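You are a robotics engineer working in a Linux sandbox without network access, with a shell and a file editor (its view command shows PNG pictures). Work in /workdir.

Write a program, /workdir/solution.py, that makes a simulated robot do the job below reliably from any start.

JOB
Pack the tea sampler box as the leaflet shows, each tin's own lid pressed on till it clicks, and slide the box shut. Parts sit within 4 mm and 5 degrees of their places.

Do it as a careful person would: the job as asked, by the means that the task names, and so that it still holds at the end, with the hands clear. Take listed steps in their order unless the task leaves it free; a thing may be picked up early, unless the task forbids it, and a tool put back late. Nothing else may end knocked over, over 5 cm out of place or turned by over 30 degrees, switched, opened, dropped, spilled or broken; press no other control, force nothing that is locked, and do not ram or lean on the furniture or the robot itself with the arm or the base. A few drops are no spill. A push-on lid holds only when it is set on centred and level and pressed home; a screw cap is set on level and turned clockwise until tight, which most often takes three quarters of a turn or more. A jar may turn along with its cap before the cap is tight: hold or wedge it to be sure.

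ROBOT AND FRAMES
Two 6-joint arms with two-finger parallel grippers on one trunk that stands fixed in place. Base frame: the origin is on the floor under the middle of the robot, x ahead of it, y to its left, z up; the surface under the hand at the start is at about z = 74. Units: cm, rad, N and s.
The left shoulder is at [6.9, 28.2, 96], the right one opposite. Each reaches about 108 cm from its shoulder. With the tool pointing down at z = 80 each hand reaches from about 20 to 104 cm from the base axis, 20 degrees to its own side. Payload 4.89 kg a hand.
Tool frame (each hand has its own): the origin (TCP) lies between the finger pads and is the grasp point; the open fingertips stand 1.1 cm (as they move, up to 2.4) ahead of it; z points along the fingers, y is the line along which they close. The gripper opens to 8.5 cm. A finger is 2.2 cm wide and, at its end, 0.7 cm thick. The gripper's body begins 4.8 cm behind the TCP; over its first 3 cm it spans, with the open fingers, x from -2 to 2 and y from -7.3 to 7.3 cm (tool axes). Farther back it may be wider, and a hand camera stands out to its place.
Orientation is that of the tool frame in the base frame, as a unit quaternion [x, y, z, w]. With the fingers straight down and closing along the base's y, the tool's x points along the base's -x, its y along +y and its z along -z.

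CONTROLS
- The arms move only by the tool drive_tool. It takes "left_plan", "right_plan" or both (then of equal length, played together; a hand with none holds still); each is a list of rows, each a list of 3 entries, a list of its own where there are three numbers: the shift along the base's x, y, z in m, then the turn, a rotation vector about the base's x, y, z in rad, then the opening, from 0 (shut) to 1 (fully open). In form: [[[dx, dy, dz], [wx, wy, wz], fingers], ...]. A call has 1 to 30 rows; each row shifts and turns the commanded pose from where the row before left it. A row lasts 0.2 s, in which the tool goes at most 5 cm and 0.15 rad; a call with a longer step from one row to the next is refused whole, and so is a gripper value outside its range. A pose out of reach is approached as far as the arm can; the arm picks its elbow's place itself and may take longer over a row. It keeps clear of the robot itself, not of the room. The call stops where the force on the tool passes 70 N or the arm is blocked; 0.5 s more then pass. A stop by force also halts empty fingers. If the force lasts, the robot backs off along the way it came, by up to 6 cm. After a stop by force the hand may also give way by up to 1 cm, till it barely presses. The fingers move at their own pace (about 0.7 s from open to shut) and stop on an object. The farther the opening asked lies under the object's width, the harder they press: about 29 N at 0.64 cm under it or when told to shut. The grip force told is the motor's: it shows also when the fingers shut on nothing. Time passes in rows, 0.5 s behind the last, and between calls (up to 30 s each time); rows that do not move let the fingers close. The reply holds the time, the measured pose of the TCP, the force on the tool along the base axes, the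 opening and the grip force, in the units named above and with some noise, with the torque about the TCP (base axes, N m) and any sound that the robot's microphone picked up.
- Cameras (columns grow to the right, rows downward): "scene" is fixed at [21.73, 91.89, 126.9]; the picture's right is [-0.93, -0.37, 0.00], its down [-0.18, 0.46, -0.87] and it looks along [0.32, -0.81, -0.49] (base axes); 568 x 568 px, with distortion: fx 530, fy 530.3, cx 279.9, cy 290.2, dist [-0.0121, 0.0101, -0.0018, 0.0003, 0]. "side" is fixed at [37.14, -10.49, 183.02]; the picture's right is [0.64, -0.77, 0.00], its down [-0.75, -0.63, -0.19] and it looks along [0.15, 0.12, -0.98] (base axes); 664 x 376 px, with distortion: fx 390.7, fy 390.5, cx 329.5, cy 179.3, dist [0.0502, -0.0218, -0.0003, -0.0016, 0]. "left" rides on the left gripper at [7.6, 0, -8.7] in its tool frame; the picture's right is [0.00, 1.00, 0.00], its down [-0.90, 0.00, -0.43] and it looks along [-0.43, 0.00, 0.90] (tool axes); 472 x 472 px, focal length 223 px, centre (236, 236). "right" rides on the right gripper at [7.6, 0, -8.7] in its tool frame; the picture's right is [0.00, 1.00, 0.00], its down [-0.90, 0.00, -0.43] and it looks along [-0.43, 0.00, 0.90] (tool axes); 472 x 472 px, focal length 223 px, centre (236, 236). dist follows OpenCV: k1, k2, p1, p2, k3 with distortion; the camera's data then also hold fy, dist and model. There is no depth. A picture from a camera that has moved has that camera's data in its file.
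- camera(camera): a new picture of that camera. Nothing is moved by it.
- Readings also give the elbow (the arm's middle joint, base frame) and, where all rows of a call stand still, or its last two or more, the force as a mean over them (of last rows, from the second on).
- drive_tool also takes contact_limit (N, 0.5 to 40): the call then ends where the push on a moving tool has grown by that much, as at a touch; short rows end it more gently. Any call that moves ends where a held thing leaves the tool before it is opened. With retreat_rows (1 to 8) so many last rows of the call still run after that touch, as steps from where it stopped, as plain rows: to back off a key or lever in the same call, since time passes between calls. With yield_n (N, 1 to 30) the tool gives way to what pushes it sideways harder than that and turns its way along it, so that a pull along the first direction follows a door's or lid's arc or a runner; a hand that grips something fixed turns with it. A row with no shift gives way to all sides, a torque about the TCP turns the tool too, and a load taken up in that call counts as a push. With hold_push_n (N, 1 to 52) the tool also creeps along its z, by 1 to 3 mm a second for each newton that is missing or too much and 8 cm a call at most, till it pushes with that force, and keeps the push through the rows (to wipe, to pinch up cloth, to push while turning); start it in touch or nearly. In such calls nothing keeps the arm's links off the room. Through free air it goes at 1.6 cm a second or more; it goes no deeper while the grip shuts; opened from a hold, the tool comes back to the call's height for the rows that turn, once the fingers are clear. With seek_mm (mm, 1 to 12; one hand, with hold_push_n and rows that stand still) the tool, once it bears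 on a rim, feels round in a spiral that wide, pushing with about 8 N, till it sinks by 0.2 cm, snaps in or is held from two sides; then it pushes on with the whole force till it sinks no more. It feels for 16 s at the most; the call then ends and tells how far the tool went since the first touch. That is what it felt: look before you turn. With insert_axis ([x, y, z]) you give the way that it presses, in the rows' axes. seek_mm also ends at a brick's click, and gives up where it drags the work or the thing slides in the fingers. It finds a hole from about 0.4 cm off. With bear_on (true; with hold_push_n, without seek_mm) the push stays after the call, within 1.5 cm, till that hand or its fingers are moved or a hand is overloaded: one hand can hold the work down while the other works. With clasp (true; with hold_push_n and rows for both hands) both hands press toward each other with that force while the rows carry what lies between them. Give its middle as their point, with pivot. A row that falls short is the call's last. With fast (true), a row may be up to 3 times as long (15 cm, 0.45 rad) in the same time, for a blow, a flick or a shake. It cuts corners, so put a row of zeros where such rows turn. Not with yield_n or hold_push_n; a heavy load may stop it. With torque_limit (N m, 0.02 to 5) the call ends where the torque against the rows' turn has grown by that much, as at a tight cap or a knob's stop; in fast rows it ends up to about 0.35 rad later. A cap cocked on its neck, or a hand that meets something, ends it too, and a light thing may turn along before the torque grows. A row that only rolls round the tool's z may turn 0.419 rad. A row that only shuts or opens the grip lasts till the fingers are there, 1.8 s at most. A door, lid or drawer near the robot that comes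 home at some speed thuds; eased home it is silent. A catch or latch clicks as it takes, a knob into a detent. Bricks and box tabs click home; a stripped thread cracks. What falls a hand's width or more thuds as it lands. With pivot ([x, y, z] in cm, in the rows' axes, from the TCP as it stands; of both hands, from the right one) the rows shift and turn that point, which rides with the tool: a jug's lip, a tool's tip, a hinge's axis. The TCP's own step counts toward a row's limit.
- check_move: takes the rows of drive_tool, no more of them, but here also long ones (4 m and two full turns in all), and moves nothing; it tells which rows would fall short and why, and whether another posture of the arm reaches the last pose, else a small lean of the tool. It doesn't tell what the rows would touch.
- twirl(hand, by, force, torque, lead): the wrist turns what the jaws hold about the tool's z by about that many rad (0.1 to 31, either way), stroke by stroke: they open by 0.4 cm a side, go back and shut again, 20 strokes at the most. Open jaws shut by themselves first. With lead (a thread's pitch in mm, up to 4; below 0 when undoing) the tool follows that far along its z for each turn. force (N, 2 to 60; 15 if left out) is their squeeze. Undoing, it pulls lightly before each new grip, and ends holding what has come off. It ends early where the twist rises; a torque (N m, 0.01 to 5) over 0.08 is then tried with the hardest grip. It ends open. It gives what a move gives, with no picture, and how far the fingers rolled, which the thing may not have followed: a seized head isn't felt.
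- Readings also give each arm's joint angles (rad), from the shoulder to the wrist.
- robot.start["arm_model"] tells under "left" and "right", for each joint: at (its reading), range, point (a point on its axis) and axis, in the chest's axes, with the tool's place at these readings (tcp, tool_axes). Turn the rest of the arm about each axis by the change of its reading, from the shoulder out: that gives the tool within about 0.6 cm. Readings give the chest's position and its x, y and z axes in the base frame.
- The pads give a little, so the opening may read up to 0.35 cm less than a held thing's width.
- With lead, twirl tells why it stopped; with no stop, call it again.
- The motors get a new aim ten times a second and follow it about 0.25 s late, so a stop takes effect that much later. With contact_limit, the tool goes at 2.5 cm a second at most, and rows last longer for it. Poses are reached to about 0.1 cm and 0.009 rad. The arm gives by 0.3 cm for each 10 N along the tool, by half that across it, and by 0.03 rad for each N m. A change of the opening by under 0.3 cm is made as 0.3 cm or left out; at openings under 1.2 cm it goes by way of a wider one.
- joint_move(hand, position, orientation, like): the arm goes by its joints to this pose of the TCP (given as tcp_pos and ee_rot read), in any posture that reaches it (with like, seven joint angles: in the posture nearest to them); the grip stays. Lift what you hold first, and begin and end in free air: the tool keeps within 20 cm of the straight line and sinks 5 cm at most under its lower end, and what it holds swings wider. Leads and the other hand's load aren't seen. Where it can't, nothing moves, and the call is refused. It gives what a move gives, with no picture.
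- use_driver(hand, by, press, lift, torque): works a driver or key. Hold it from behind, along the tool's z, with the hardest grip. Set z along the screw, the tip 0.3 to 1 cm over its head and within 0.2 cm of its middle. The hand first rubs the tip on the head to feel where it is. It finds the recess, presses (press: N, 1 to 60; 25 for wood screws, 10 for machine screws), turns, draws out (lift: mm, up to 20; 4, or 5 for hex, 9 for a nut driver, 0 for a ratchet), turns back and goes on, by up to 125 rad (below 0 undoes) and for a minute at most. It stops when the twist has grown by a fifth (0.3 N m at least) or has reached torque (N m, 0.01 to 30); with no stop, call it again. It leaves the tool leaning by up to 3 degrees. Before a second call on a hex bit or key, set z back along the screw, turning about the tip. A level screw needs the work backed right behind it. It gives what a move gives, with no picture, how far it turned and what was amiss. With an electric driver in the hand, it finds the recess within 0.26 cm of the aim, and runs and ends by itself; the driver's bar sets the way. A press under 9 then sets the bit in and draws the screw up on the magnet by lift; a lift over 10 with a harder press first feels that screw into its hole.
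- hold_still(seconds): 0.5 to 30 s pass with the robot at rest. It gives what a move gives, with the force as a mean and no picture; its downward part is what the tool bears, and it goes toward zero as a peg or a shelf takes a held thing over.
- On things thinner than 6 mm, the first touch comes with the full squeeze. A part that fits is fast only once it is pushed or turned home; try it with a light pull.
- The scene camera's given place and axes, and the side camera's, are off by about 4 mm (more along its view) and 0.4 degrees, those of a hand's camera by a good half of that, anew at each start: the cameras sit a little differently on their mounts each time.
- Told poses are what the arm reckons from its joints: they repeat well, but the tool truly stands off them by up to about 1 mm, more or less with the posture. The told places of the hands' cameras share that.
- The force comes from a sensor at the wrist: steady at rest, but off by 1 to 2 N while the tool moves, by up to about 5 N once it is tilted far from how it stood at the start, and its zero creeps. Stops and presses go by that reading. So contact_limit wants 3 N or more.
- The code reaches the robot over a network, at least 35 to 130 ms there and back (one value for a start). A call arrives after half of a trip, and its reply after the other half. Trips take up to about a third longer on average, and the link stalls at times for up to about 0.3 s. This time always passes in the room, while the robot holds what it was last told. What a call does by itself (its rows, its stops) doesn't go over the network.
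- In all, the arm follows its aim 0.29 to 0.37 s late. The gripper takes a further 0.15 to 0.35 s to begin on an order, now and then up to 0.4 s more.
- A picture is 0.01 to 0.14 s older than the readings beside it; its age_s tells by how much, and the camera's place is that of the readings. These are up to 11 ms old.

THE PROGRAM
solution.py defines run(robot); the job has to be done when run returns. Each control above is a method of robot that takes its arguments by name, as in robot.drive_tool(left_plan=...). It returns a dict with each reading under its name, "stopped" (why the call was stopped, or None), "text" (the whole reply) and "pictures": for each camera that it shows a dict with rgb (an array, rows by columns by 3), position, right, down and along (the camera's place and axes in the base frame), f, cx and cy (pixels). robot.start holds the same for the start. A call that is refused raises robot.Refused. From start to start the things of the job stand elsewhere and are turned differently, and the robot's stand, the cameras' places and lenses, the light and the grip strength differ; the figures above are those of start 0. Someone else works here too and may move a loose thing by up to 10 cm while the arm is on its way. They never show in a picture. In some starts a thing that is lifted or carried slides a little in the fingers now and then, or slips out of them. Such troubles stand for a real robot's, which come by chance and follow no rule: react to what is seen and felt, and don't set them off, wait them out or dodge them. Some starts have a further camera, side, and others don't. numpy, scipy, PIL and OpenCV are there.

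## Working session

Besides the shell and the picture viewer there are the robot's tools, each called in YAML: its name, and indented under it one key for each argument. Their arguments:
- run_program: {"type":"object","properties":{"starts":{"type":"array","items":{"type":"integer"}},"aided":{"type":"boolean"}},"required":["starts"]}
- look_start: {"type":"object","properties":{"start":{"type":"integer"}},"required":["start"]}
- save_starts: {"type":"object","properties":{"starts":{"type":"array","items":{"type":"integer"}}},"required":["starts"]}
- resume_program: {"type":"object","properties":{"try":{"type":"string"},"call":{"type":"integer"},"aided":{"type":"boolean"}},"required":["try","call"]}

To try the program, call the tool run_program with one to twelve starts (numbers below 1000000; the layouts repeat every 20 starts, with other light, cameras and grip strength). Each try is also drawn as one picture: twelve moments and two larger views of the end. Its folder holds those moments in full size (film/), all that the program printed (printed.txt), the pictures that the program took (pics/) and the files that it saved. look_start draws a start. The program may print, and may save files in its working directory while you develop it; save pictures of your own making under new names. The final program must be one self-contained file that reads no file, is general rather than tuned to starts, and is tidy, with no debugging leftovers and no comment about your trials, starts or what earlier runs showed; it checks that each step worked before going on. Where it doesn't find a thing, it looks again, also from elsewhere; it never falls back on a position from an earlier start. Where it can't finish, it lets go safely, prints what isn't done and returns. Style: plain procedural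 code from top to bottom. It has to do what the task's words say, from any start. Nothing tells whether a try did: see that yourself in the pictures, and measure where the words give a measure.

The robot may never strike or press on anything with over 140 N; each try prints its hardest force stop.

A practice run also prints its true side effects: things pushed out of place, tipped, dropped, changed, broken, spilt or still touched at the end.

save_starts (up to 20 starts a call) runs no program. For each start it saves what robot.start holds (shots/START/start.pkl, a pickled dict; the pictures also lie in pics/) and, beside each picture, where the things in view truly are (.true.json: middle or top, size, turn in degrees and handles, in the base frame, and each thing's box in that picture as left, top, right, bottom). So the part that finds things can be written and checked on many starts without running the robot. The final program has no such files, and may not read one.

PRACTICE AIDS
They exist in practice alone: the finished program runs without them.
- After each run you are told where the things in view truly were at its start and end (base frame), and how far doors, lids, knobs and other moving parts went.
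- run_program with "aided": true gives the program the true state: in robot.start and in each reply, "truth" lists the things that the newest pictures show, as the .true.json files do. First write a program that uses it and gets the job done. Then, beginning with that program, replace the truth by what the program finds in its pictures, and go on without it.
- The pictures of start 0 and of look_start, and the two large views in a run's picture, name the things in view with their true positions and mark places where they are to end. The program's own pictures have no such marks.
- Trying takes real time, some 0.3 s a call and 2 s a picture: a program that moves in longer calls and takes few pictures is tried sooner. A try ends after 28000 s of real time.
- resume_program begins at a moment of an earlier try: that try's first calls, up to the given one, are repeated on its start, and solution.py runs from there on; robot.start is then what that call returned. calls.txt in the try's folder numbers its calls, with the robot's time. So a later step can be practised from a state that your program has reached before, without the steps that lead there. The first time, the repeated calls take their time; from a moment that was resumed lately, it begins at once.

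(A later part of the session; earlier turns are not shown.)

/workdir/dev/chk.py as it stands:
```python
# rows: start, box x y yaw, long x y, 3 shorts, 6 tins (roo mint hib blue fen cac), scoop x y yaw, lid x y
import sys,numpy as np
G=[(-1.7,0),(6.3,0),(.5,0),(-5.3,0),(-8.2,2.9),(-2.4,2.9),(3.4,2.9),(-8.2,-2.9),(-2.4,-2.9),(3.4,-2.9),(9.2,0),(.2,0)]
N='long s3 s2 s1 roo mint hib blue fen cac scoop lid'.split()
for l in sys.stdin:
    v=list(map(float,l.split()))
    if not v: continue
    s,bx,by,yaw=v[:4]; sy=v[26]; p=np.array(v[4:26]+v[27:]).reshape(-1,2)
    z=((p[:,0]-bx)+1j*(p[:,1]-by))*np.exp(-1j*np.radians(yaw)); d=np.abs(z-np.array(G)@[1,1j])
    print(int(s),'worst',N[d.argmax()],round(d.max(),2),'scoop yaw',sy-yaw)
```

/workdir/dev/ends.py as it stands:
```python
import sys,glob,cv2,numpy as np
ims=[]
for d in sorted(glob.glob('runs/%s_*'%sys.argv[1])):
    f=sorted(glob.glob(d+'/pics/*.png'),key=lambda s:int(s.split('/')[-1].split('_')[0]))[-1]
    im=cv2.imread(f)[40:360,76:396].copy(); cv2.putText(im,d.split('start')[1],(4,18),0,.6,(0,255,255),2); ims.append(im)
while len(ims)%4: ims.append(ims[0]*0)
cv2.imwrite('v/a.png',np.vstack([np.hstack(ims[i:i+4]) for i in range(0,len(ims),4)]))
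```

run_program:
  starts: [152,153,154,155,156,157,158,159,160,161,162,163]

```text
start 152: the program ran to its end; ended at 996 s after 637 calls; force stops 0; side effects: none; picture: runs/082_start152/film.png
truly, at the start (base frame, cm): sampler box middle [61.4, 1.6, 77.1], turned -81.0 degrees; long divider middle [55.5, -33.1, 76.4], turned -89.0 degrees; short divider middle [43.5, -33.2, 76.4], turned -89.0 degrees; short divider middle [47.5, -33.2, 76.4], turned -89.0 degrees; short divider middle [51.5, -33.1, 76.4], turned -89.0 degrees; rooibos tin middle [55.1, 31.1, 75.9], turned -16.0 degrees; mint tin middle [83.1, 25.0, 75.9], turned -95.0 degrees; hibiscus tin middle [75.5, 11.0, 75.9], turned -105.0 degrees; blue pea tin middle [65.3, 21.5, 75.9], turned 73.0 degrees; fennel tin middle [53.3, 22.3, 75.9], turned 177.0 degrees; cacao tin middle [65.8, 31.1, 75.9], turned -125.0 degrees; caddy scoop middle [66.4, -25.5, 74.9], turned -23.0 degrees; sliding lid middle [44.6, -11.4, 74.9], turned -85.0 degrees; rooibos lid middle [50.5, 40.4, 74.6], turned 118.0 degrees; mint lid middle [46.2, 9.1, 74.6], turned -109.0 degrees; hibiscus lid middle [40.6, 36.8, 74.6], turned 177.0 degrees
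truly, at the end (base frame, cm): sampler box middle [61.3, 2.1, 77.1], turned -81.0 degrees; long divider middle [61.0, 3.8, 76.4], turned -81.0 degrees; short divider middle [62.3, -4.1, 76.4], turned 9.0 degrees; short divider middle [61.4, 1.6, 76.4], turned 9.0 degrees; short divider middle [60.5, 7.3, 76.4], turned 9.0 degrees; rooibos tin middle [63.0, 10.7, 76.5], turned 5.0 degrees; mint tin middle [63.8, 5.0, 76.5], turned -89.0 degrees; hibiscus tin middle [64.7, -0.9, 76.5], turned -96.0 degrees; blue pea tin middle [57.3, 9.7, 76.5], turned 40.0 degrees; fennel tin middle [58.1, 3.9, 76.5], turned -179.0 degrees; cacao tin middle [59.0, -1.8, 76.5], turned -110.0 degrees; caddy scoop middle [62.8, -7.2, 75.5], turned -81.0 degrees; sliding lid middle [61.3, 1.9, 80.1], turned -81.0 degrees; rooibos lid middle [63.0, 10.7, 78.2], turned 169.0 degrees; mint lid middle [63.8, 5.0, 78.2], turned -100.0 degrees; hibiscus lid middle [64.7, -0.9, 78.2], turned -145.0 degrees
Trying again: the fingers missed the rooibos tin.
Trying again: the hibiscus cap is not held as it should be.
The box is packed and shut.

start 153: the program ran to its end; ended at 831 s after 538 calls; force stops 0; side effects: none; picture: runs/082_start153/film.png
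truly, at the start (base frame, cm): sampler box middle [70.5, 5.3, 77.1], turned -92.0 degrees; long divider middle [65.5, -26.2, 76.4], turned -89.0 degrees; short divider middle [53.5, -26.4, 76.4], turned -89.0 degrees; short divider middle [57.5, -26.3, 76.4], turned -89.0 degrees; short divider middle [61.5, -26.2, 76.4], turned -89.0 degrees; rooibos tin middle [70.1, 27.4, 75.9], turned -174.0 degrees; mint tin middle [85.1, 48.7, 75.9], turned -145.0 degrees; hibiscus tin middle [84.0, 36.1, 75.9], turned -70.0 degrees; blue pea tin middle [66.1, 37.7, 75.9], turned -96.0 degrees; fennel tin middle [81.6, 9.8, 75.9], turned -79.0 degrees; cacao tin middle [51.0, 30.7, 75.9], turned -64.0 degrees; caddy scoop middle [81.1, -18.6, 74.9], turned 69.0 degrees; sliding lid middle [53.2, 1.4, 74.9], turned -89.0 degrees; rooibos lid middle [74.8, 36.2, 74.6], turned 69.0 degrees; mint lid middle [59.4, 22.3, 74.6], turned -154.0 degrees; hibiscus lid middle [55.0, 44.7, 74.6], turned 50.0 degrees
truly, at the end (base frame, cm): sampler box middle [70.4, 5.7, 77.1], turned -92.0 degrees; long divider middle [70.4, 7.4, 76.4], turned -91.0 degrees; short divider middle [70.2, -0.6, 76.4], turned 178.0 degrees; short divider middle [70.4, 5.2, 76.4], turned 179.0 degrees; short divider middle [70.5, 10.9, 76.4], turned 178.0 degrees; rooibos tin middle [73.5, 13.7, 76.5], turned -130.0 degrees; mint tin middle [73.5, 8.0, 76.5], turned -147.0 degrees; hibiscus tin middle [73.2, 2.1, 76.5], turned -70.0 degrees; blue pea tin middle [67.7, 14.0, 76.5], turned -143.0 degrees; fennel tin middle [67.5, 8.0, 76.5], turned -82.0 degrees; cacao tin middle [67.5, 2.3, 76.5], turned -65.0 degrees; caddy scoop middle [70.1, -3.6, 75.5], turned -92.0 degrees; sliding lid middle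 [70.3, 5.5, 80.1], turned -92.0 degrees; rooibos lid middle [73.5, 13.7, 78.2], turned 112.0 degrees; mint lid middle [73.5, 8.0, 78.2], turned -156.0 degrees; hibiscus lid middle [73.2, 2.1, 78.2], turned 48.0 degrees
The box is packed and shut.

start 154: the program ran to its end; ended at 805 s after 514 calls; force stops 0; side effects: none; picture: runs/082_start154/film.png
truly, at the start (base frame, cm): sampler box middle [61.6, -10.9, 77.1], turned -85.0 degrees; long divider middle [55.0, -39.0, 76.4], turned -81.0 degrees; short divider middle [43.2, -40.9, 76.4], turned -81.0 degrees; short divider middle [47.1, -40.3, 76.4], turned -81.0 degrees; short divider middle [51.1, -39.6, 76.4], turned -81.0 degrees; rooibos tin middle [70.2, 10.7, 75.9], turned 72.0 degrees; mint tin middle [49.7, 19.4, 75.9], turned 9.0 degrees; hibiscus tin middle [51.7, 6.4, 75.9], turned 111.0 degrees; blue pea tin middle [66.7, 33.0, 75.9], turned -137.0 degrees; fennel tin middle [48.2, 28.5, 75.9], turned -6.0 degrees; cacao tin middle [61.3, 9.4, 75.9], turned -162.0 degrees; caddy scoop middle [56.4, -26.7, 74.9], turned -87.0 degrees; sliding lid middle [45.6, -10.0, 74.9], turned 88.0 degrees; rooibos lid middle [47.0, 39.6, 74.6], turned -73.0 degrees; mint lid middle [43.6, 7.5, 74.6], turned -90.0 degrees; hibiscus lid middle [41.0, 20.4, 74.6], turned 128.0 degrees
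truly, at the end (base frame, cm): sampler box middle [61.7, -10.4, 77.1], turned -85.0 degrees; long divider middle [61.6, -8.7, 76.4], turned -85.0 degrees; short divider middle [62.3, -16.7, 76.4], turned 5.0 degrees; short divider middle [61.7, -11.0, 76.4], turned 5.0 degrees; short divider middle [61.3, -5.1, 76.4], turned 5.0 degrees; rooibos tin middle [64.1, -1.9, 76.5], turned 94.0 degrees; mint tin middle [64.3, -7.7, 76.5], turned 14.0 degrees; hibiscus tin middle [64.9, -13.7, 76.5], turned 117.0 degrees; blue pea tin middle [58.2, -2.6, 76.5], turned -173.0 degrees; fennel tin middle [58.7, -8.4, 76.5], turned -4.0 degrees; cacao tin middle [59.1, -14.2, 76.5], turned -156.0 degrees; caddy scoop middle [62.6, -19.8, 75.5], turned -84.0 degrees; sliding lid middle [61.7, -10.6, 80.1], turned -85.0 degrees; rooibos lid middle [64.1, -1.9, 78.2], turned -25.0 degrees; mint lid middle [64.3, -7.7, 78.2], turned -87.0 degrees; hibiscus lid middle [64.9, -13.7, 78.2], turned 133.0 degrees
The box is packed and shut.

start 155: the program ran to its end; ended at 783 s after 501 calls; force stops 0; side effects: none; picture: runs/082_start155/film.png
truly, at the start (base frame, cm): sampler box middle [65.0, -12.0, 77.1], turned -86.0 degrees; long divider middle [63.6, -42.5, 76.4], turned -105.0 degrees; short divider middle [52.0, -39.4, 76.4], turned -105.0 degrees; short divider middle [55.9, -40.4, 76.4], turned -105.0 degrees; short divider middle [59.8, -41.4, 76.4], turned -105.0 degrees; rooibos tin middle [78.4, 13.8, 75.9], turned -129.0 degrees; mint tin middle [58.7, 14.5, 75.9], turned -112.0 degrees; hibiscus tin middle [70.0, 11.3, 75.9], turned -112.0 degrees; blue pea tin middle [66.5, 26.1, 75.9], turned 99.0 degrees; fennel tin middle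 [84.6, 24.3, 75.9], turned -127.0 degrees; cacao tin middle [79.8, -0.5, 75.9], turned -59.0 degrees; caddy scoop middle [70.7, -33.0, 74.9], turned 14.0 degrees; sliding lid middle [49.2, -15.3, 74.9], turned 87.0 degrees; rooibos lid middle [57.6, 29.0, 74.6], turned 83.0 degrees; mint lid middle [51.9, 4.6, 74.6], turned -57.0 degrees; hibiscus lid middle [50.2, 19.2, 74.6], turned 65.0 degrees
truly, at the end (base frame, cm): sampler box middle [64.8, -11.5, 77.1], turned -86.0 degrees; long divider middle [64.7, -9.8, 76.4], turned -86.0 degrees; short divider middle [65.3, -17.8, 76.4], turned -176.0 degrees; short divider middle [64.9, -12.0, 76.4], turned -176.0 degrees; short divider middle [64.5, -6.2, 76.4], turned -176.0 degrees; rooibos tin middle [67.2, -3.2, 76.5], turned -84.0 degrees; mint tin middle [67.6, -8.8, 76.5], turned -112.0 degrees; hibiscus tin middle [68.0, -14.7, 76.5], turned -110.0 degrees; blue pea tin middle [61.4, -3.6, 76.5], turned 60.0 degrees; fennel tin middle [61.9, -9.4, 76.5], turned -123.0 degrees; cacao tin middle [62.3, -15.1, 76.5], turned -58.0 degrees; caddy scoop middle [65.7, -20.9, 75.5], turned -85.0 degrees; sliding lid middle [64.9, -11.7, 80.1], turned -86.0 degrees; rooibos lid middle [67.2, -3.2, 78.2], turned 127.0 degrees; mint lid middle [67.6, -8.8, 78.2], turned -53.0 degrees; hibiscus lid middle [68.0, -14.7, 78.2], turned 68.0 degrees
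The box is packed and shut.

start 156: the program ran to its end; ended at 1508 s after 851 calls; force stops 0; side effects: none; picture: runs/082_start156/film.png
truly, at the start (base frame, cm): sampler box middle [60.1, 3.7, 77.1], turned -90.0 degrees; long divider middle [52.2, -22.7, 76.4], turned -81.0 degrees; short divider middle [40.4, -24.5, 76.4], turned -81.0 degrees; short divider middle [44.3, -23.9, 76.4], turned -81.0 degrees; short divider middle [48.3, -23.2, 76.4], turned -81.0 degrees; rooibos tin middle [62.7, 34.6, 75.9], turned -51.0 degrees; mint tin middle [77.1, 34.2, 75.9], turned -53.0 degrees; hibiscus tin middle [76.4, 43.9, 75.9], turned -64.0 degrees; blue pea tin middle [53.5, 44.6, 75.9], turned -91.0 degrees; fennel tin middle [57.9, 52.5, 75.9], turned -119.0 degrees; cacao tin middle [62.7, 26.2, 75.9], turned -73.0 degrees; caddy scoop middle [63.6, -20.6, 74.9], turned 113.0 degrees; sliding lid middle [42.0, 5.0, 74.9], turned -90.0 degrees; rooibos lid middle [49.2, 51.3, 74.6], turned 175.0 degrees; mint lid middle [41.3, 23.2, 74.6], turned -6.0 degrees; hibiscus lid middle [40.4, 40.8, 74.6], turned -160.0 degrees
truly, at the end (base frame, cm): sampler box middle [59.9, 2.5, 77.1], turned -90.0 degrees; long divider middle [59.9, 4.2, 76.4], turned -90.0 degrees; short divider middle [59.9, -3.8, 76.4], turned 1.0 degrees; short divider middle [59.9, 2.0, 76.4], turned 0.0 degrees; short divider middle [59.8, 7.8, 76.4], turned 0.0 degrees; rooibos tin middle [62.8, 10.7, 76.5], turned -7.0 degrees; mint tin middle [62.8, 5.0, 76.5], turned -99.0 degrees; hibiscus tin middle [62.8, -1.0, 76.5], turned -63.0 degrees; blue pea tin middle [57.0, 10.8, 76.5], turned -134.0 degrees; fennel tin middle [57.1, 5.0, 76.5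], turned -118.0 degrees; cacao tin middle [57.1, -1.0, 76.5], turned -72.0 degrees; caddy scoop middle [59.9, -6.8, 75.5], turned -89.0 degrees; sliding lid middle [60.0, 2.3, 80.1], turned -90.0 degrees; rooibos lid middle [62.8, 10.7, 78.2], turned -141.0 degrees; mint lid middle [62.8, 5.0, 78.2], turned -6.0 degrees; hibiscus lid middle [62.8, -1.0, 78.2], turned -159.0 degrees
Trying again: the fingers missed the mint tin.
Trying again: the sliding lid does not go in.
Trying again: the sliding lid does not go in.
The box is packed and shut.

start 157: the program ran to its end; ended at 841 s after 527 calls; force stops 0; side effects: none; picture: runs/082_start157/film.png
truly, at the start (base frame, cm): sampler box middle [61.4, 5.9, 77.1], turned -89.0 degrees; long divider middle [47.8, -31.8, 76.4], turned -95.0 degrees; short divider middle [35.9, -30.7, 76.4], turned -95.0 degrees; short divider middle [39.9, -31.1, 76.4], turned -95.0 degrees; short divider middle [43.9, -31.4, 76.4], turned -95.0 degrees; rooibos tin middle [45.7, 42.7, 75.9], turned 165.0 degrees; mint tin middle [36.9, 30.7, 75.9], turned 37.0 degrees; hibiscus tin middle [66.6, 45.9, 75.9], turned 147.0 degrees; blue pea tin middle [54.4, 32.7, 75.9], turned -110.0 degrees; fennel tin middle [55.4, 24.8, 75.9], turned 175.0 degrees; cacao tin middle [47.3, 24.8, 75.9], turned 54.0 degrees; caddy scoop middle [48.9, -18.7, 74.9], turned -74.0 degrees; sliding lid middle [39.4, 3.5, 74.9], turned -23.0 degrees; rooibos lid middle [57.2, 44.1, 74.6], turned 107.0 degrees; mint lid middle [36.9, 21.9, 74.6], turned 109.0 degrees; hibiscus lid middle [30.0, 50.7, 74.6], turned 79.0 degrees
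truly, at the end (base frame, cm): sampler box middle [61.3, 6.5, 77.1], turned -89.0 degrees; long divider middle [61.3, 8.2, 76.4], turned -89.0 degrees; short divider middle [61.4, 0.2, 76.4], turned -179.0 degrees; short divider middle [61.3, 6.0, 76.4], turned -179.0 degrees; short divider middle [61.2, 11.8, 76.4], turned -179.0 degrees; rooibos tin middle [64.1, 14.7, 76.5], turned -149.0 degrees; mint tin middle [64.2, 9.1, 76.5], turned 39.0 degrees; hibiscus tin middle [64.3, 3.1, 76.5], turned 150.0 degrees; blue pea tin middle [58.2, 14.6, 76.5], turned -153.0 degrees; fennel tin middle [58.4, 8.8, 76.5], turned 173.0 degrees; cacao tin middle [58.5, 3.1, 76.5], turned 55.0 degrees; caddy scoop middle [61.5, -2.8, 75.5], turned -88.0 degrees; sliding lid middle [61.3, 6.3, 80.1], turned -89.0 degrees; rooibos lid middle [64.1, 14.7, 78.2], turned 150.0 degrees; mint lid middle [64.2, 9.1, 78.2], turned 109.0 degrees; hibiscus lid middle [64.3, 3.1, 78.2], turned 79.0 degrees
The box is packed and shut.

start 158: the program ran to its end; ended at 835 s after 513 calls; force stops 0; side effects: none; picture: runs/082_start158/film.png
truly, at the start (base frame, cm): sampler box middle [57.3, -5.9, 77.1], turned 91.0 degrees; long divider middle [49.4, -35.5, 76.4], turned -90.0 degrees; short divider middle [37.4, -35.4, 76.4], turned -90.0 degrees; short divider middle [41.4, -35.4, 76.4], turned -90.0 degrees; short divider middle [45.4, -35.4, 76.4], turned -90.0 degrees; rooibos tin middle [49.5, 19.6, 75.9], turned -74.0 degrees; mint tin middle [83.7, 20.5, 75.9], turned 1.0 degrees; hibiscus tin middle [52.9, 38.5, 75.9], turned -84.0 degrees; blue pea tin middle [69.6, 4.5, 75.9], turned 114.0 degrees; fennel tin middle [37.4, 16.6, 75.9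], turned -173.0 degrees; cacao tin middle [61.3, 18.0, 75.9], turned 163.0 degrees; caddy scoop middle [63.7, -26.3, 74.9], turned 81.0 degrees; sliding lid middle [39.5, -13.9, 74.9], turned 83.0 degrees; rooibos lid middle [54.5, 10.6, 74.6], turned -103.0 degrees; mint lid middle [35.5, 3.0, 74.6], turned -169.0 degrees; hibiscus lid middle [60.2, 28.5, 74.6], turned -106.0 degrees
truly, at the end (base frame, cm): sampler box middle [57.4, -6.4, 77.1], turned 91.0 degrees; long divider middle [57.4, -8.1, 76.4], turned 91.0 degrees; short divider middle [57.2, -0.1, 76.4], turned 2.0 degrees; short divider middle [57.4, -5.9, 76.4], turned 2.0 degrees; short divider middle [57.5, -11.7, 76.4], turned 1.0 degrees; rooibos tin middle [54.7, -14.8, 76.5], turned -30.0 degrees; mint tin middle [54.5, -9.0, 76.5], turned 1.0 degrees; hibiscus tin middle [54.5, -3.1, 76.5], turned -80.0 degrees; blue pea tin middle [60.6, -14.6, 76.5], turned 75.0 degrees; fennel tin middle [60.3, -8.8, 76.5], turned -170.0 degrees; cacao tin middle [60.2, -3.0, 76.5], turned 164.0 degrees; caddy scoop middle [57.1, 2.9, 75.5], turned 92.0 degrees; sliding lid middle [57.4, -6.2, 80.1], turned 91.0 degrees; rooibos lid middle [54.7, -14.8, 78.2], turned 29.0 degrees; mint lid middle [54.5, -9.0, 78.2], turned -78.0 degrees; hibiscus lid middle [54.5, -3.1, 78.2], turned -104.0 degrees
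The box is packed and shut.

start 159: the program ran to its end; ended at 988 s after 596 calls; force stops 0; side effects: none; picture: runs/082_start159/film.png
truly, at the start (base frame, cm): sampler box middle [67.3, 0.5, 77.1], turned -83.0 degrees; long divider middle [59.5, -27.4, 76.4], turned -115.0 degrees; short divider middle [48.7, -22.1, 76.4], turned -115.0 degrees; short divider middle [52.3, -23.9, 76.4], turned -115.0 degrees; short divider middle [55.9, -25.6, 76.4], turned -115.0 degrees; rooibos tin middle [67.0, 27.3, 75.9], turned 12.0 degrees; mint tin middle [57.6, 28.5, 75.9], turned 58.0 degrees; hibiscus tin middle [54.0, 50.9, 75.9], turned -13.0 degrees; blue pea tin middle [69.1, 34.3, 75.9], turned -100.0 degrees; fennel tin middle [85.0, 21.1, 75.9], turned 57.0 degrees; cacao tin middle [48.4, 18.9, 75.9], turned -12.0 degrees; caddy scoop middle [70.8, -29.4, 74.9], turned -144.0 degrees; sliding lid middle [46.1, 0.1, 74.9], turned -97.0 degrees; rooibos lid middle [40.9, 45.2, 74.6], turned -68.0 degrees; mint lid middle [57.6, 40.2, 74.6], turned 113.0 degrees; hibiscus lid middle [45.5, 26.5, 74.6], turned 58.0 degrees
truly, at the end (base frame, cm): sampler box middle [67.1, 1.0, 77.1], turned -83.0 degrees; long divider middle [66.9, 2.7, 76.4], turned -83.0 degrees; short divider middle [67.9, -5.3, 76.4], turned -173.0 degrees; short divider middle [67.2, 0.5, 76.4], turned -173.0 degrees; short divider middle [66.5, 6.2, 76.4], turned -173.0 degrees; rooibos tin middle [68.9, 9.5, 76.5], turned 60.0 degrees; mint tin middle [69.7, 3.6, 76.5], turned 69.0 degrees; hibiscus tin middle [70.5, -2.2, 76.5], turned -2.0 degrees; blue pea tin middle [63.2, 8.8, 76.5], turned -134.0 degrees; fennel tin middle [64.1, 3.0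, 76.5], turned 69.0 degrees; cacao tin middle [64.7, -2.9, 76.5], turned -3.0 degrees; caddy scoop middle [68.2, -8.1, 75.5], turned -82.0 degrees; sliding lid middle [67.2, 0.8, 80.1], turned -83.0 degrees; rooibos lid middle [68.9, 9.5, 78.2], turned -19.0 degrees; mint lid middle [69.7, 3.6, 78.2], turned 120.0 degrees; hibiscus lid middle [70.5, -2.2, 78.2], turned 64.0 degrees
Trying again: the fingers missed the blue pea tin.
The box is packed and shut.

start 160: the program ran to its end; ended at 818 s after 512 calls; force stops 0; side effects: none; picture: runs/082_start160/film.png
truly, at the start (base frame, cm): sampler box middle [62.8, 6.7, 77.1], turned -89.0 degrees; long divider middle [57.3, -24.5, 76.4], turned -92.0 degrees; short divider middle [45.3, -23.9, 76.4], turned -92.0 degrees; short divider middle [49.3, -24.1, 76.4], turned -92.0 degrees; short divider middle [53.3, -24.2, 76.4], turned -92.0 degrees; rooibos tin middle [66.4, 31.2, 75.9], turned -167.0 degrees; mint tin middle [58.8, 24.6, 75.9], turned 95.0 degrees; hibiscus tin middle [76.0, 7.2, 75.9], turned 117.0 degrees; blue pea tin middle [73.5, 23.3, 75.9], turned -38.0 degrees; fennel tin middle [58.8, 33.3, 75.9], turned -58.0 degrees; cacao tin middle [81.4, 33.3, 75.9], turned -127.0 degrees; caddy scoop middle [69.8, -12.2, 74.9], turned 135.0 degrees; sliding lid middle [44.1, 8.8, 74.9], turned -90.0 degrees; rooibos lid middle [76.7, 43.8, 74.6], turned 2.0 degrees; mint lid middle [41.2, 31.0, 74.6], turned 12.0 degrees; hibiscus lid middle [46.0, 50.3, 74.6], turned 15.0 degrees
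truly, at the end (base frame, cm): sampler box middle [62.7, 7.2, 77.1], turned -89.0 degrees; long divider middle [62.7, 9.0, 76.4], turned -89.0 degrees; short divider middle [62.7, 1.0, 76.4], turned -179.0 degrees; short divider middle [62.7, 6.7, 76.4], turned -179.0 degrees; short divider middle [62.6, 12.5, 76.4], turned -179.0 degrees; rooibos tin middle [65.6, 15.5, 76.5], turned -125.0 degrees; mint tin middle [65.6, 9.6, 76.5], turned 98.0 degrees; hibiscus tin middle [65.6, 3.8, 76.5], turned 117.0 degrees; blue pea tin middle [59.7, 15.6, 76.5], turned -81.0 degrees; fennel tin middle [59.8, 9.7, 76.5], turned -59.0 degrees; cacao tin middle [59.9, 3.8, 76.5], turned -126.0 degrees; caddy scoop middle [62.8, -2.2, 75.5], turned -88.0 degrees; sliding lid middle [62.7, 7.0, 80.1], turned -89.0 degrees; rooibos lid middle [65.6, 15.5, 78.2], turned 46.0 degrees; mint lid middle [65.6, 9.6, 78.2], turned 4.0 degrees; hibiscus lid middle [65.6, 3.8, 78.2], turned 19.0 degrees
The box is packed and shut.

start 161: the program ran to its end; ended at 899 s after 558 calls; force stops 0; side effects: none; picture: runs/082_start161/film.png
truly, at the start (base frame, cm): sampler box middle [73.3, -10.3, 77.1], turned -14.0 degrees; long divider middle [66.0, -30.5, 76.4], turned -75.0 degrees; short divider middle [54.4, -33.6, 76.4], turned -75.0 degrees; short divider middle [58.3, -32.6, 76.4], turned -75.0 degrees; short divider middle [62.1, -31.5, 76.4], turned -75.0 degrees; rooibos tin middle [78.6, 4.5, 75.9], turned -28.0 degrees; mint tin middle [71.1, 37.4, 75.9], turned 148.0 degrees; hibiscus tin middle [68.6, 5.2, 75.9], turned 153.0 degrees; blue pea tin middle [93.8, 21.8, 75.9], turned 131.0 degrees; fennel tin middle [61.7, 26.0, 75.9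], turned -144.0 degrees; cacao tin middle [83.5, 16.8, 75.9], turned -36.0 degrees; caddy scoop middle [81.0, -29.1, 74.9], turned -94.0 degrees; sliding lid middle [50.3, -7.9, 74.9], turned -85.0 degrees; rooibos lid middle [49.9, 24.6, 74.6], turned 159.0 degrees; mint lid middle [75.9, 23.4, 74.6], turned -90.0 degrees; hibiscus lid middle [46.1, 15.1, 74.6], turned -159.0 degrees
truly, at the end (base frame, cm): sampler box middle [73.1, -10.1, 77.1], turned -74.0 degrees; long divider middle [72.6, -8.5, 76.4], turned -74.0 degrees; short divider middle [74.7, -16.2, 76.4], turned 16.0 degrees; short divider middle [73.2, -10.6, 76.4], turned 16.0 degrees; short divider middle [71.7, -5.0, 76.4], turned 16.0 degrees; rooibos tin middle [73.6, -1.4, 76.5], turned -148.0 degrees; mint tin middle [75.2, -7.0, 76.5], turned 165.0 degrees; hibiscus tin middle [76.9, -12.8, 76.5], turned 78.0 degrees; blue pea tin middle [68.1, -3.2, 76.5], turned -35.0 degrees; fennel tin middle [69.8, -8.8, 76.5], turned -128.0 degrees; cacao tin middle [71.3, -14.3, 76.5], turned -19.0 degrees; caddy scoop middle [75.6, -19.1, 75.5], turned -74.0 degrees; sliding lid middle [73.2, -10.3, 80.1], turned -74.0 degrees; rooibos lid middle [73.6, -1.4, 78.2], turned -144.0 degrees; mint lid middle [75.2, -7.0, 78.2], turned -75.0 degrees; hibiscus lid middle [76.9, -12.8, 78.2], turned -143.0 degrees
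The box is packed and shut.

start 162: the program ran to its end; ended at 904 s after 572 calls; force stops 0; side effects: none; picture: runs/082_start162/film.png
truly, at the start (base frame, cm): sampler box middle [62.1, -3.2, 77.1], turned -91.0 degrees; long divider middle [52.8, -33.6, 76.4], turned -100.0 degrees; short divider middle [41.0, -31.5, 76.4], turned -100.0 degrees; short divider middle [44.9, -32.2, 76.4], turned -100.0 degrees; short divider middle [48.9, -32.8, 76.4], turned -100.0 degrees; rooibos tin middle [63.0, 20.2, 75.9], turned -47.0 degrees; mint tin middle [73.7, 24.8, 75.9], turned 90.0 degrees; hibiscus tin middle [74.4, 4.9, 75.9], turned 38.0 degrees; blue pea tin middle [62.1, 30.2, 75.9], turned -59.0 degrees; fennel tin middle [82.1, 25.1, 75.9], turned -3.0 degrees; cacao tin middle [46.1, 16.7, 75.9], turned 70.0 degrees; caddy scoop middle [63.9, -22.2, 74.9], turned 115.0 degrees; sliding lid middle [46.1, -7.4, 74.9], turned -83.0 degrees; rooibos lid middle [49.4, 28.5, 74.6], turned -80.0 degrees; mint lid middle [38.2, 16.7, 74.6], turned -111.0 degrees; hibiscus lid middle [38.7, 24.7, 74.6], turned 123.0 degrees
truly, at the end (base frame, cm): sampler box middle [62.1, -2.8, 77.1], turned -91.0 degrees; long divider middle [62.1, -1.1, 76.4], turned -92.0 degrees; short divider middle [61.9, -9.1, 76.4], turned 179.0 degrees; short divider middle [62.1, -3.3, 76.4], turned 179.0 degrees; short divider middle [62.2, 2.5, 76.4], turned 179.0 degrees; rooibos tin middle [65.2, 5.5, 76.5], turned -4.0 degrees; mint tin middle [65.1, -0.4, 76.5], turned 88.0 degrees; hibiscus tin middle [65.0, -6.4, 76.5], turned 38.0 degrees; blue pea tin middle [59.5, 5.5, 76.5], turned -105.0 degrees; fennel tin middle [59.2,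 -0.4, 76.5], turned -4.0 degrees; cacao tin middle [59.2, -6.2, 76.5], turned 68.0 degrees; caddy scoop middle [61.8, -12.2, 75.5], turned -90.0 degrees; sliding lid middle [62.0, -3.0, 80.1], turned -91.0 degrees; rooibos lid middle [65.2, 5.5, 78.2], turned -37.0 degrees; mint lid middle [65.1, -0.4, 78.2], turned -27.0 degrees; hibiscus lid middle [65.0, -6.4, 78.2], turned 123.0 degrees
Trying again: the blue pea tin is not where it was.
The box is packed and shut.

start 163: the program ran to its end; ended at 1112 s after 726 calls; force stops 0; side effects: none; picture: runs/082_start163/film.png
truly, at the start (base frame, cm): sampler box middle [55.8, -9.6, 77.1], turned -88.0 degrees; long divider middle [50.2, -41.7, 76.4], turned -106.0 degrees; short divider middle [38.7, -38.3, 76.4], turned -106.0 degrees; short divider middle [42.6, -39.4, 76.4], turned -106.0 degrees; short divider middle [46.4, -40.5, 76.4], turned -106.0 degrees; rooibos tin middle [41.5, 40.3, 75.9], turned 97.0 degrees; mint tin middle [54.5, 27.0, 75.9], turned -78.0 degrees; hibiscus tin middle [61.7, 13.5, 75.9], turned -80.0 degrees; blue pea tin middle [57.1, 41.1, 75.9], turned -57.0 degrees; fennel tin middle [68.3, -4.9, 75.9], turned -20.0 degrees; cacao tin middle [69.9, 6.9, 75.9], turned -33.0 degrees; caddy scoop middle [67.9, -39.4, 74.9], turned 31.0 degrees; sliding lid middle [38.4, -8.3, 74.9], turned -87.0 degrees; rooibos lid middle [46.0, 29.5, 74.6], turned -136.0 degrees; mint lid middle [36.1, 11.1, 74.6], turned 160.0 degrees; hibiscus lid middle [53.6, 7.5, 74.6], turned 33.0 degrees
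truly, at the end (base frame, cm): sampler box middle [53.0, -3.8, 77.1], turned -92.0 degrees; long divider middle [53.1, -2.1, 76.4], turned -92.0 degrees; short divider middle [52.8, -10.1, 76.4], turned 178.0 degrees; short divider middle [53.0, -4.3, 76.4], turned -2.0 degrees; short divider middle [53.2, 1.5, 76.4], turned -2.0 degrees; rooibos tin middle [56.3, 4.2, 76.5], turned 139.0 degrees; mint tin middle [56.0, -1.5, 76.5], turned -82.0 degrees; hibiscus tin middle [55.8, -7.5, 76.5], turned -83.0 degrees; blue pea tin middle [50.4, 4.5, 76.5], turned -107.0 degrees; fennel tin middle [50.2, -1.3, 76.5], turned -24.0 degrees; cacao tin middle [50.1, -7.2, 76.5], turned -34.0 degrees; caddy scoop middle [52.8, -13.1, 75.5], turned -92.0 degrees; sliding lid middle [53.1, -4.0, 80.1], turned -92.0 degrees; rooibos lid middle [56.3, 4.2, 78.2], turned -93.0 degrees; mint lid middle [56.0, -1.5, 78.2], turned 156.0 degrees; hibiscus lid middle [55.8, -7.5, 78.2], turned 123.0 degrees
Trying again: the third short divider slipped out of the fingers.
Trying again: the fingers cannot get at the hibiscus cap.
Trying again: the fingers missed the scoop.
The box is packed and shut.
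```

```bash
cd /workdir; python3 dev/chk.py <<'E'
152 61.3 2.1 -81 61.0 3.8 62.3 -4.1 61.4 1.6 60.5 7.3 63.0 10.7 63.8 5.0 64.7 -0.9 57.3 9.7 58.1 3.9 59.0 -1.8 62.8 -7.2 -81 61.3 1.9
153 70.4 5.7 -92 70.4 7.4 70.2 -0.6 70.4 5.2 70.5 10.9 73.5 13.7 73.5 8.0 73.2 2.1 67.7 14.0 67.5 8.0 67.5 2.3 70.1 -3.6 -92 70.3 5.5
154 61.7 -10.4 -85 61.6 -8.7 62.3 -16.7 61.7 -11.0 61.3 -5.1 64.1 -1.9 64.3 -7.7 64.9 -13.7 58.2 -2.6 58.7 -8.4 59.1 -14.2 62.6 -19.8 -84 61.7 -10.6
155 64.8 -11.5 -86 64.7 -9.8 65.3 -17.8 64.9 -12.0 64.5 -6.2 67.2 -3.2 67.6 -8.8 68.0 -14.7 61.4 -3.6 61.9 -9.4 62.3 -15.1 65.7 -20.9 -85 64.9 -11.7
156 59.9 2.5 -90 59.9 4.2 59.9 -3.8 59.9 2.0 59.8 7.8 62.8 10.7 62.8 5.0 62.8 -1.0 57.0 10.8 57.1 5.0 57.1 -1.0 59.9 -6.8 -89 60.0 2.3
157 61.3 6.5 -89 61.3 8.2 61.4 0.2 61.3 6.0 61.2 11.8 64.1 14.7 64.2 9.1 64.3 3.1 58.2 14.6 58.4 8.8 58.5 3.1 61.5 -2.8 -88 61.3 6.3
158 57.4 -6.4 91 57.4 -8.1 57.2 -0.1 57.4 -5.9 57.5 -11.7 54.7 -14.8 54.5 -9.0 54.5 -3.1 60.6 -14.6 60.3 -8.8 60.2 -3.0 57.1 2.9 92 57.4 -6.2
159 67.1 1.0 -83 66.9 2.7 67.9 -5.3 67.2 0.5 66.5 6.2 68.9 9.5 69.7 3.6 70.5 -2.2 63.2 8.8 64.1 3.0 64.7 -2.9 68.2 -8.1 -82 67.2 0.8
160 62.7 7.2 -89 62.7 9.0 62.7 1.0 62.7 6.7 62.6 12.5 65.6 15.5 65.6 9.6 65.6 3.8 59.7 15.6 59.8 9.7 59.9 3.8 62.8 -2.2 -88 62.7 7.0
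161 73.1 -10.1 -74 72.6 -8.5 74.7 -16.2 73.2 -10.6 71.7 -5.0 73.6 -1.4 75.2 -7.0 76.9 -12.8 68.1 -3.2 69.8 -8.8 71.3 -14.3 75.6 -19.1 -74 73.2 -10.3
162 62.1 -2.8 -91 62.1 -1.1 61.9 -9.1 62.1 -3.3 62.2 2.5 65.2 5.5 65.1 -0.4 65.0 -6.4 59.5 5.5 59.2 -0.4 59.2 -6.2 61.8 -12.2 -90 62.0 -3.0
163 53.0 -3.8 -92 53.1 -2.1 52.8 -10.1 53.0 -4.3 53.2 1.5 56.3 4.2 56.0 -1.5 55.8 -7.5 50.4 4.5 50.2 -1.3 50.1 -7.2 52.8 -13.1 -92 53.1 -4.0
E
python3 dev/ends.py 082
```

```text
152 worst scoop 0.22 scoop yaw 0.0
153 worst fen 0.22 scoop yaw 0.0
154 worst scoop 0.25 scoop yaw 1.0
155 worst scoop 0.34 scoop yaw 1.0
156 worst fen 0.14 scoop yaw 1.0
157 worst mint 0.16 scoop yaw 1.0
158 worst scoop 0.17 scoop yaw 1.0
159 worst hib 0.21 scoop yaw 1.0
160 worst blue 0.26 scoop yaw 1.0
161 worst fen 0.26 scoop yaw 0.0
162 worst scoop 0.24 scoop yaw 1.0
163 worst hib 0.2 scoop yaw 0.0
```

View /workdir/v/a.png

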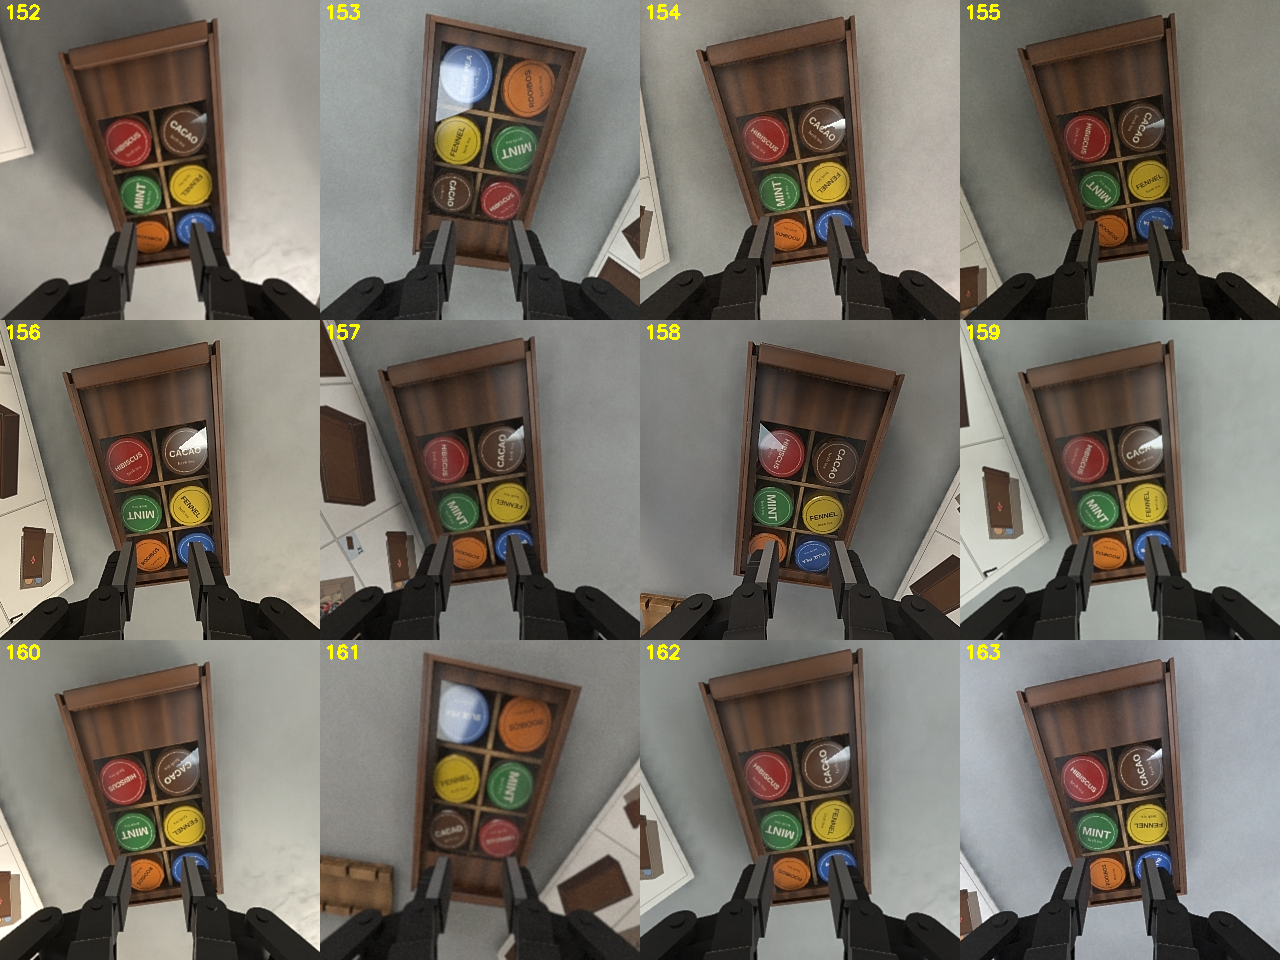

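View /workdir/runs/082_start156/film.png

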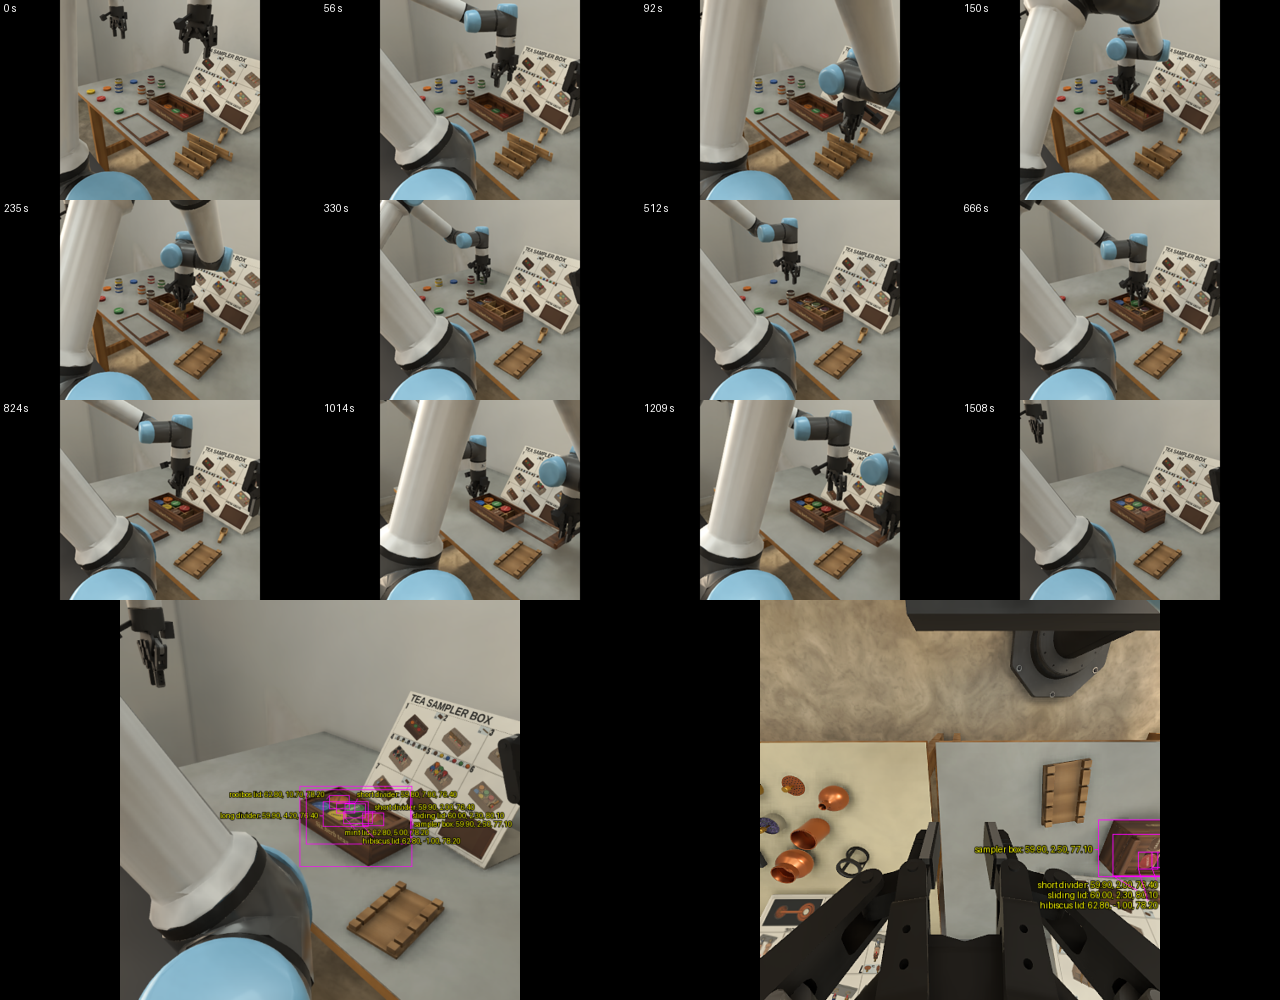

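```bash
cd /workdir; sed -n '570,851p' runs/082_start156/calls.txt | awk '{printf "%s:%s:%s ", $1,$2,substr($4,1,3)}' | fold -w 220 | head -40; ls runs/082_start156/pics | grep png | tail -75 | tr '\n' ' '; python3 - <<'E'
import glob,cv2,numpy as np
fs=sorted(glob.glob('runs/082_start158/pics/*.png'),key=lambda s:int(s.split('/')[-1].split('_')[0]))
print([f.split('/')[-1] for f in fs[-12:]])
ims=[cv2.resize(cv2.imread(f)[90:350,106:366],None,fx=1.6,fy=1.6,interpolation=cv2.INTER_CUBIC) for f in (fs[-1],fs[-2],fs[-3],fs[-4],fs[-7],fs[-8])]
cv2.imwrite('v/a.png',np.vstack([np.hstack(ims[:3]),np.hstack(ims[3:])]))
E
```

```text
570:929.7:cam 571:932.4:dri 572:935.0:dri 573:935.9:dri 574:936.8:dri 575:937.8:dri 576:938.6:dri 577:939.6:dri 578:943.3:dri 579:946.8:dri 580:951.4:dri 581:953.4:dri 582:957.1:dri 583:958.2:dri 584:962.0:dri 585:962.9:
dri 586:963.0:cam 587:965.8:dri 588:967.6:dri 589:967.7:cam 590:970.5:dri 591:973.0:dri 592:974.0:dri 593:974.9:dri 594:975.8:dri 595:976.7:dri 596:980.6:dri 597:984.6:dri 598:989.6:dri 599:990.7:dri 600:994.4:dri 601:99
5.6:dri 602:999.3:dri 603:1000.2:dri 604:1000.4:cam 605:1003.1:dri 606:1004.0:dri 607:1004.2:cam 608:1006.9:dri 609:1009.2:dri 610:1010.2:dri 611:1011.1:dri 612:1012.0:dri 613:1012.9:dri 614:1013.8:dri 615:1017.5:dri 616
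:1021.9:dri 617:1027.3:dri 618:1028.4:dri 619:1032.2:dri 620:1036.0:dri 621:1040.9:dri 622:1042.9:dri 623:1044.6:dri 624:1046.3:dri 625:1050.5:dri 626:1053.0:dri 627:1054.7:dri 628:1054.9:cam 629:1056.7:dri 630:1057.6:dr
i 631:1057.7:cam 632:1059.7:dri 633:1060.6:dri 634:1060.7:cam 635:1062.5:dri 636:1063.4:dri 637:1063.5:cam 638:1065.3:dri 639:1068.4:dri 640:1069.3:dri 641:1069.5:cam 642:1071.3:dri 643:1072.3:dri 644:1072.4:cam 645:1074
.4:dri 646:1075.3:dri 647:1075.4:cam 648:1077.1:dri 649:1078.0:dri 650:1078.2:cam 651:1083.3:dri 652:1088.4:dri 653:1089.3:dri 654:1089.5:cam 655:1091.7:dri 656:1092.6:dri 657:1092.7:cam 658:1094.9:dri 659:1095.8:dri 660
:1095.9:cam 661:1098.2:dri 662:1099.2:dri 663:1099.3:cam 664:1101.4:dri 665:1102.4:dri 666:1102.6:cam 667:1104.7:dri 668:1105.7:dri 669:1105.8:cam 670:1107.9:dri 671:1108.8:dri 672:1109.1:cam 673:1111.2:dri 674:1112.2:dr
i 675:1112.3:cam 676:1146.0:dri 677:1150.0:dri 678:1150.1:cam 679:1152.5:dri 680:1153.4:dri 681:1154.3:dri 682:1156.2:dri 683:1158.0:dri 684:1163.5:dri 685:1168.3:dri 686:1170.1:dri 687:1171.0:dri 688:1171.9:dri 689:1172
.1:cam 690:1174.8:dri 691:1175.7:dri 692:1175.9:cam 693:1178.6:dri 694:1181.2:dri 695:1182.2:dri 696:1183.1:dri 697:1184.0:dri 698:1185.0:dri 699:1188.5:dri 700:1193.0:dri 701:1198.6:dri 702:1199.8:dri 703:1203.5:dri 704
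:1204.6:dri 705:1209.2:dri 706:1210.9:dri 707:1211.1:cam 708:1213.8:dri 709:1214.7:dri 710:1214.9:cam 711:1217.7:dri 712:1220.8:dri 713:1221.7:dri 714:1222.6:dri 715:1223.6:dri 716:1224.5:dri 717:1225.4:dri 718:1229.6:dr
i 719:1233.5:dri 720:1238.4:dri 721:1239.5:dri 722:1243.3:dri 723:1244.5:dri 724:1249.0:dri 725:1250.8:dri 726:1250.9:cam 727:1253.6:dri 728:1254.5:dri 729:1254.7:cam 730:1257.4:dri 731:1259.9:dri 732:1260.9:dri 733:1261
.8:dri 734:1262.8:dri 735:1263.7:dri 736:1264.6:dri 737:1268.4:dri 738:1273.3:dri 739:1279.3:dri 740:1280.4:dri 741:1284.1:dri 742:1285.3:dri 743:1289.2:dri 744:1290.1:dri 745:1290.2:cam 746:1293.0:dri 747:1293.9:dri 748
:1294.1:cam 749:1296.9:dri 750:1299.4:dri 751:1300.5:dri 752:1301.5:dri 753:1302.4:dri 754:1303.3:dri 755:1304.2:dri 756:1308.2:dri 757:1312.1:dri 758:1317.2:dri 759:1318.3:dri 760:1322.0:dri 761:1325.8:dri 762:1331.0:dr
i 763:1333.0:dri 764:1334.7:dri 765:1336.5:dri 766:1340.6:dri 767:1342.9:dri 768:1344.7:dri 769:1344.8:cam 770:1346.6:dri 771:1347.5:dri 772:1347.7:cam 773:1349.6:dri 774:1350.6:dri 775:1350.7:cam 776:1352.5:dri 777:1353
.4:dri 778:1353.5:cam 779:1355.2:dri 780:1358.4:dri 781:1359.3:dri 782:1359.4:cam 783:1361.2:dri 784:1362.1:dri 785:1362.2:cam 786:1364.2:dri 787:1365.1:dri 788:1365.2:cam 789:1367.0:dri 790:1367.9:dri 791:1368.0:cam 792
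:1374.0:dri 793:1379.1:dri 794:1380.1:dri 795:1380.2:cam 796:1382.4:dri 797:1383.3:dri 798:1383.4:cam 799:1385.6:dri 800:1386.5:dri 801:1386.7:cam 802:1388.8:dri 803:1389.7:dri 804:1389.9:cam 805:1392.0:dri 806:1393.0:dr
i 807:1393.1:cam 808:1395.3:dri 809:1396.2:dri 810:1396.4:cam 811:1398.5:dri 812:1399.5:dri 813:1399.6:cam 814:1401.8:dri 815:1402.7:dri 816:1402.9:cam 817:1437.4:dri 818:1441.3:dri 819:1441.4:cam 820:1443.8:dri 821:1444
.8:dri 822:1446.5:dri 823:1448.4:dri 824:1454.0:dri 825:1458.0:dri 826:1459.0:dri 827:1459.1:cam 828:1461.8:dri 829:1462.8:dri 830:1462.9:cam 831:1465.7:dri 832:1468.3:dri 833:1469.3:dri 834:1473.0:dri 835:1479.0:dri 836
:1480.7:dri 837:1486.6:dri 838:1487.6:dri 839:1488.7:dri 840:1489.7:dri 841:1490.6:dri 842:1494.3:dri 843:1495.8:dri 844:1497.5:dri 845:1499.1:dri 846:1500.0:dri 847:1500.2:cam 848:1503.1:dri 849:1504.0:dri 850:1504.2:ca
m 851:1508.0:dri 451_left.png 458_left.png 475_left.png 478_left.png 485_left.png 494_left.png 505_left.png 508_left.png 516_left.png 524_left.png 535_left.png 538_left.png 546_left.png 554_left.png 565_left.png 568_left.png 577_right.png 584_right.png 591_right.png 595_right.png 597_right.png 605_left.png 608_left.png 622_left.png 625_left.png 642_left.png 645_left.png 660_left.png 663_left.png 685_left.png 688_left.png 691_left.png 694_left.png 699_right.png 702_right.png 705_right.png 708_right.png 712_left.png 715_left.png 718_left.png 721_left.png 724_left.png 727_left.png 730_left.png 733_left.png 737_right.png 748_left.png 751_left.png 767_left.png 770_left.png 786_left.png 789_left.png 806_left.png 809_left.png 831_left.png 834_left.png 837_left.png 840_left.png 844_right.png 847_right.png 850_right.png 853_right.png 857_left.png 860_left.png 863_left.png 866_left.png 869_left.png 872_left.png 875_left.png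 878_left.png 882_right.png 890_left.png 893_left.png 910_right.png 913_right.png ['479_left.png', '491_left.png', '495_left.png', '503_right.png', '511_right.png', '519_right.png', '522_right.png', '525_left.png', '536_right.png', '540_right.png', '559_left.png', '563_left.png']
```

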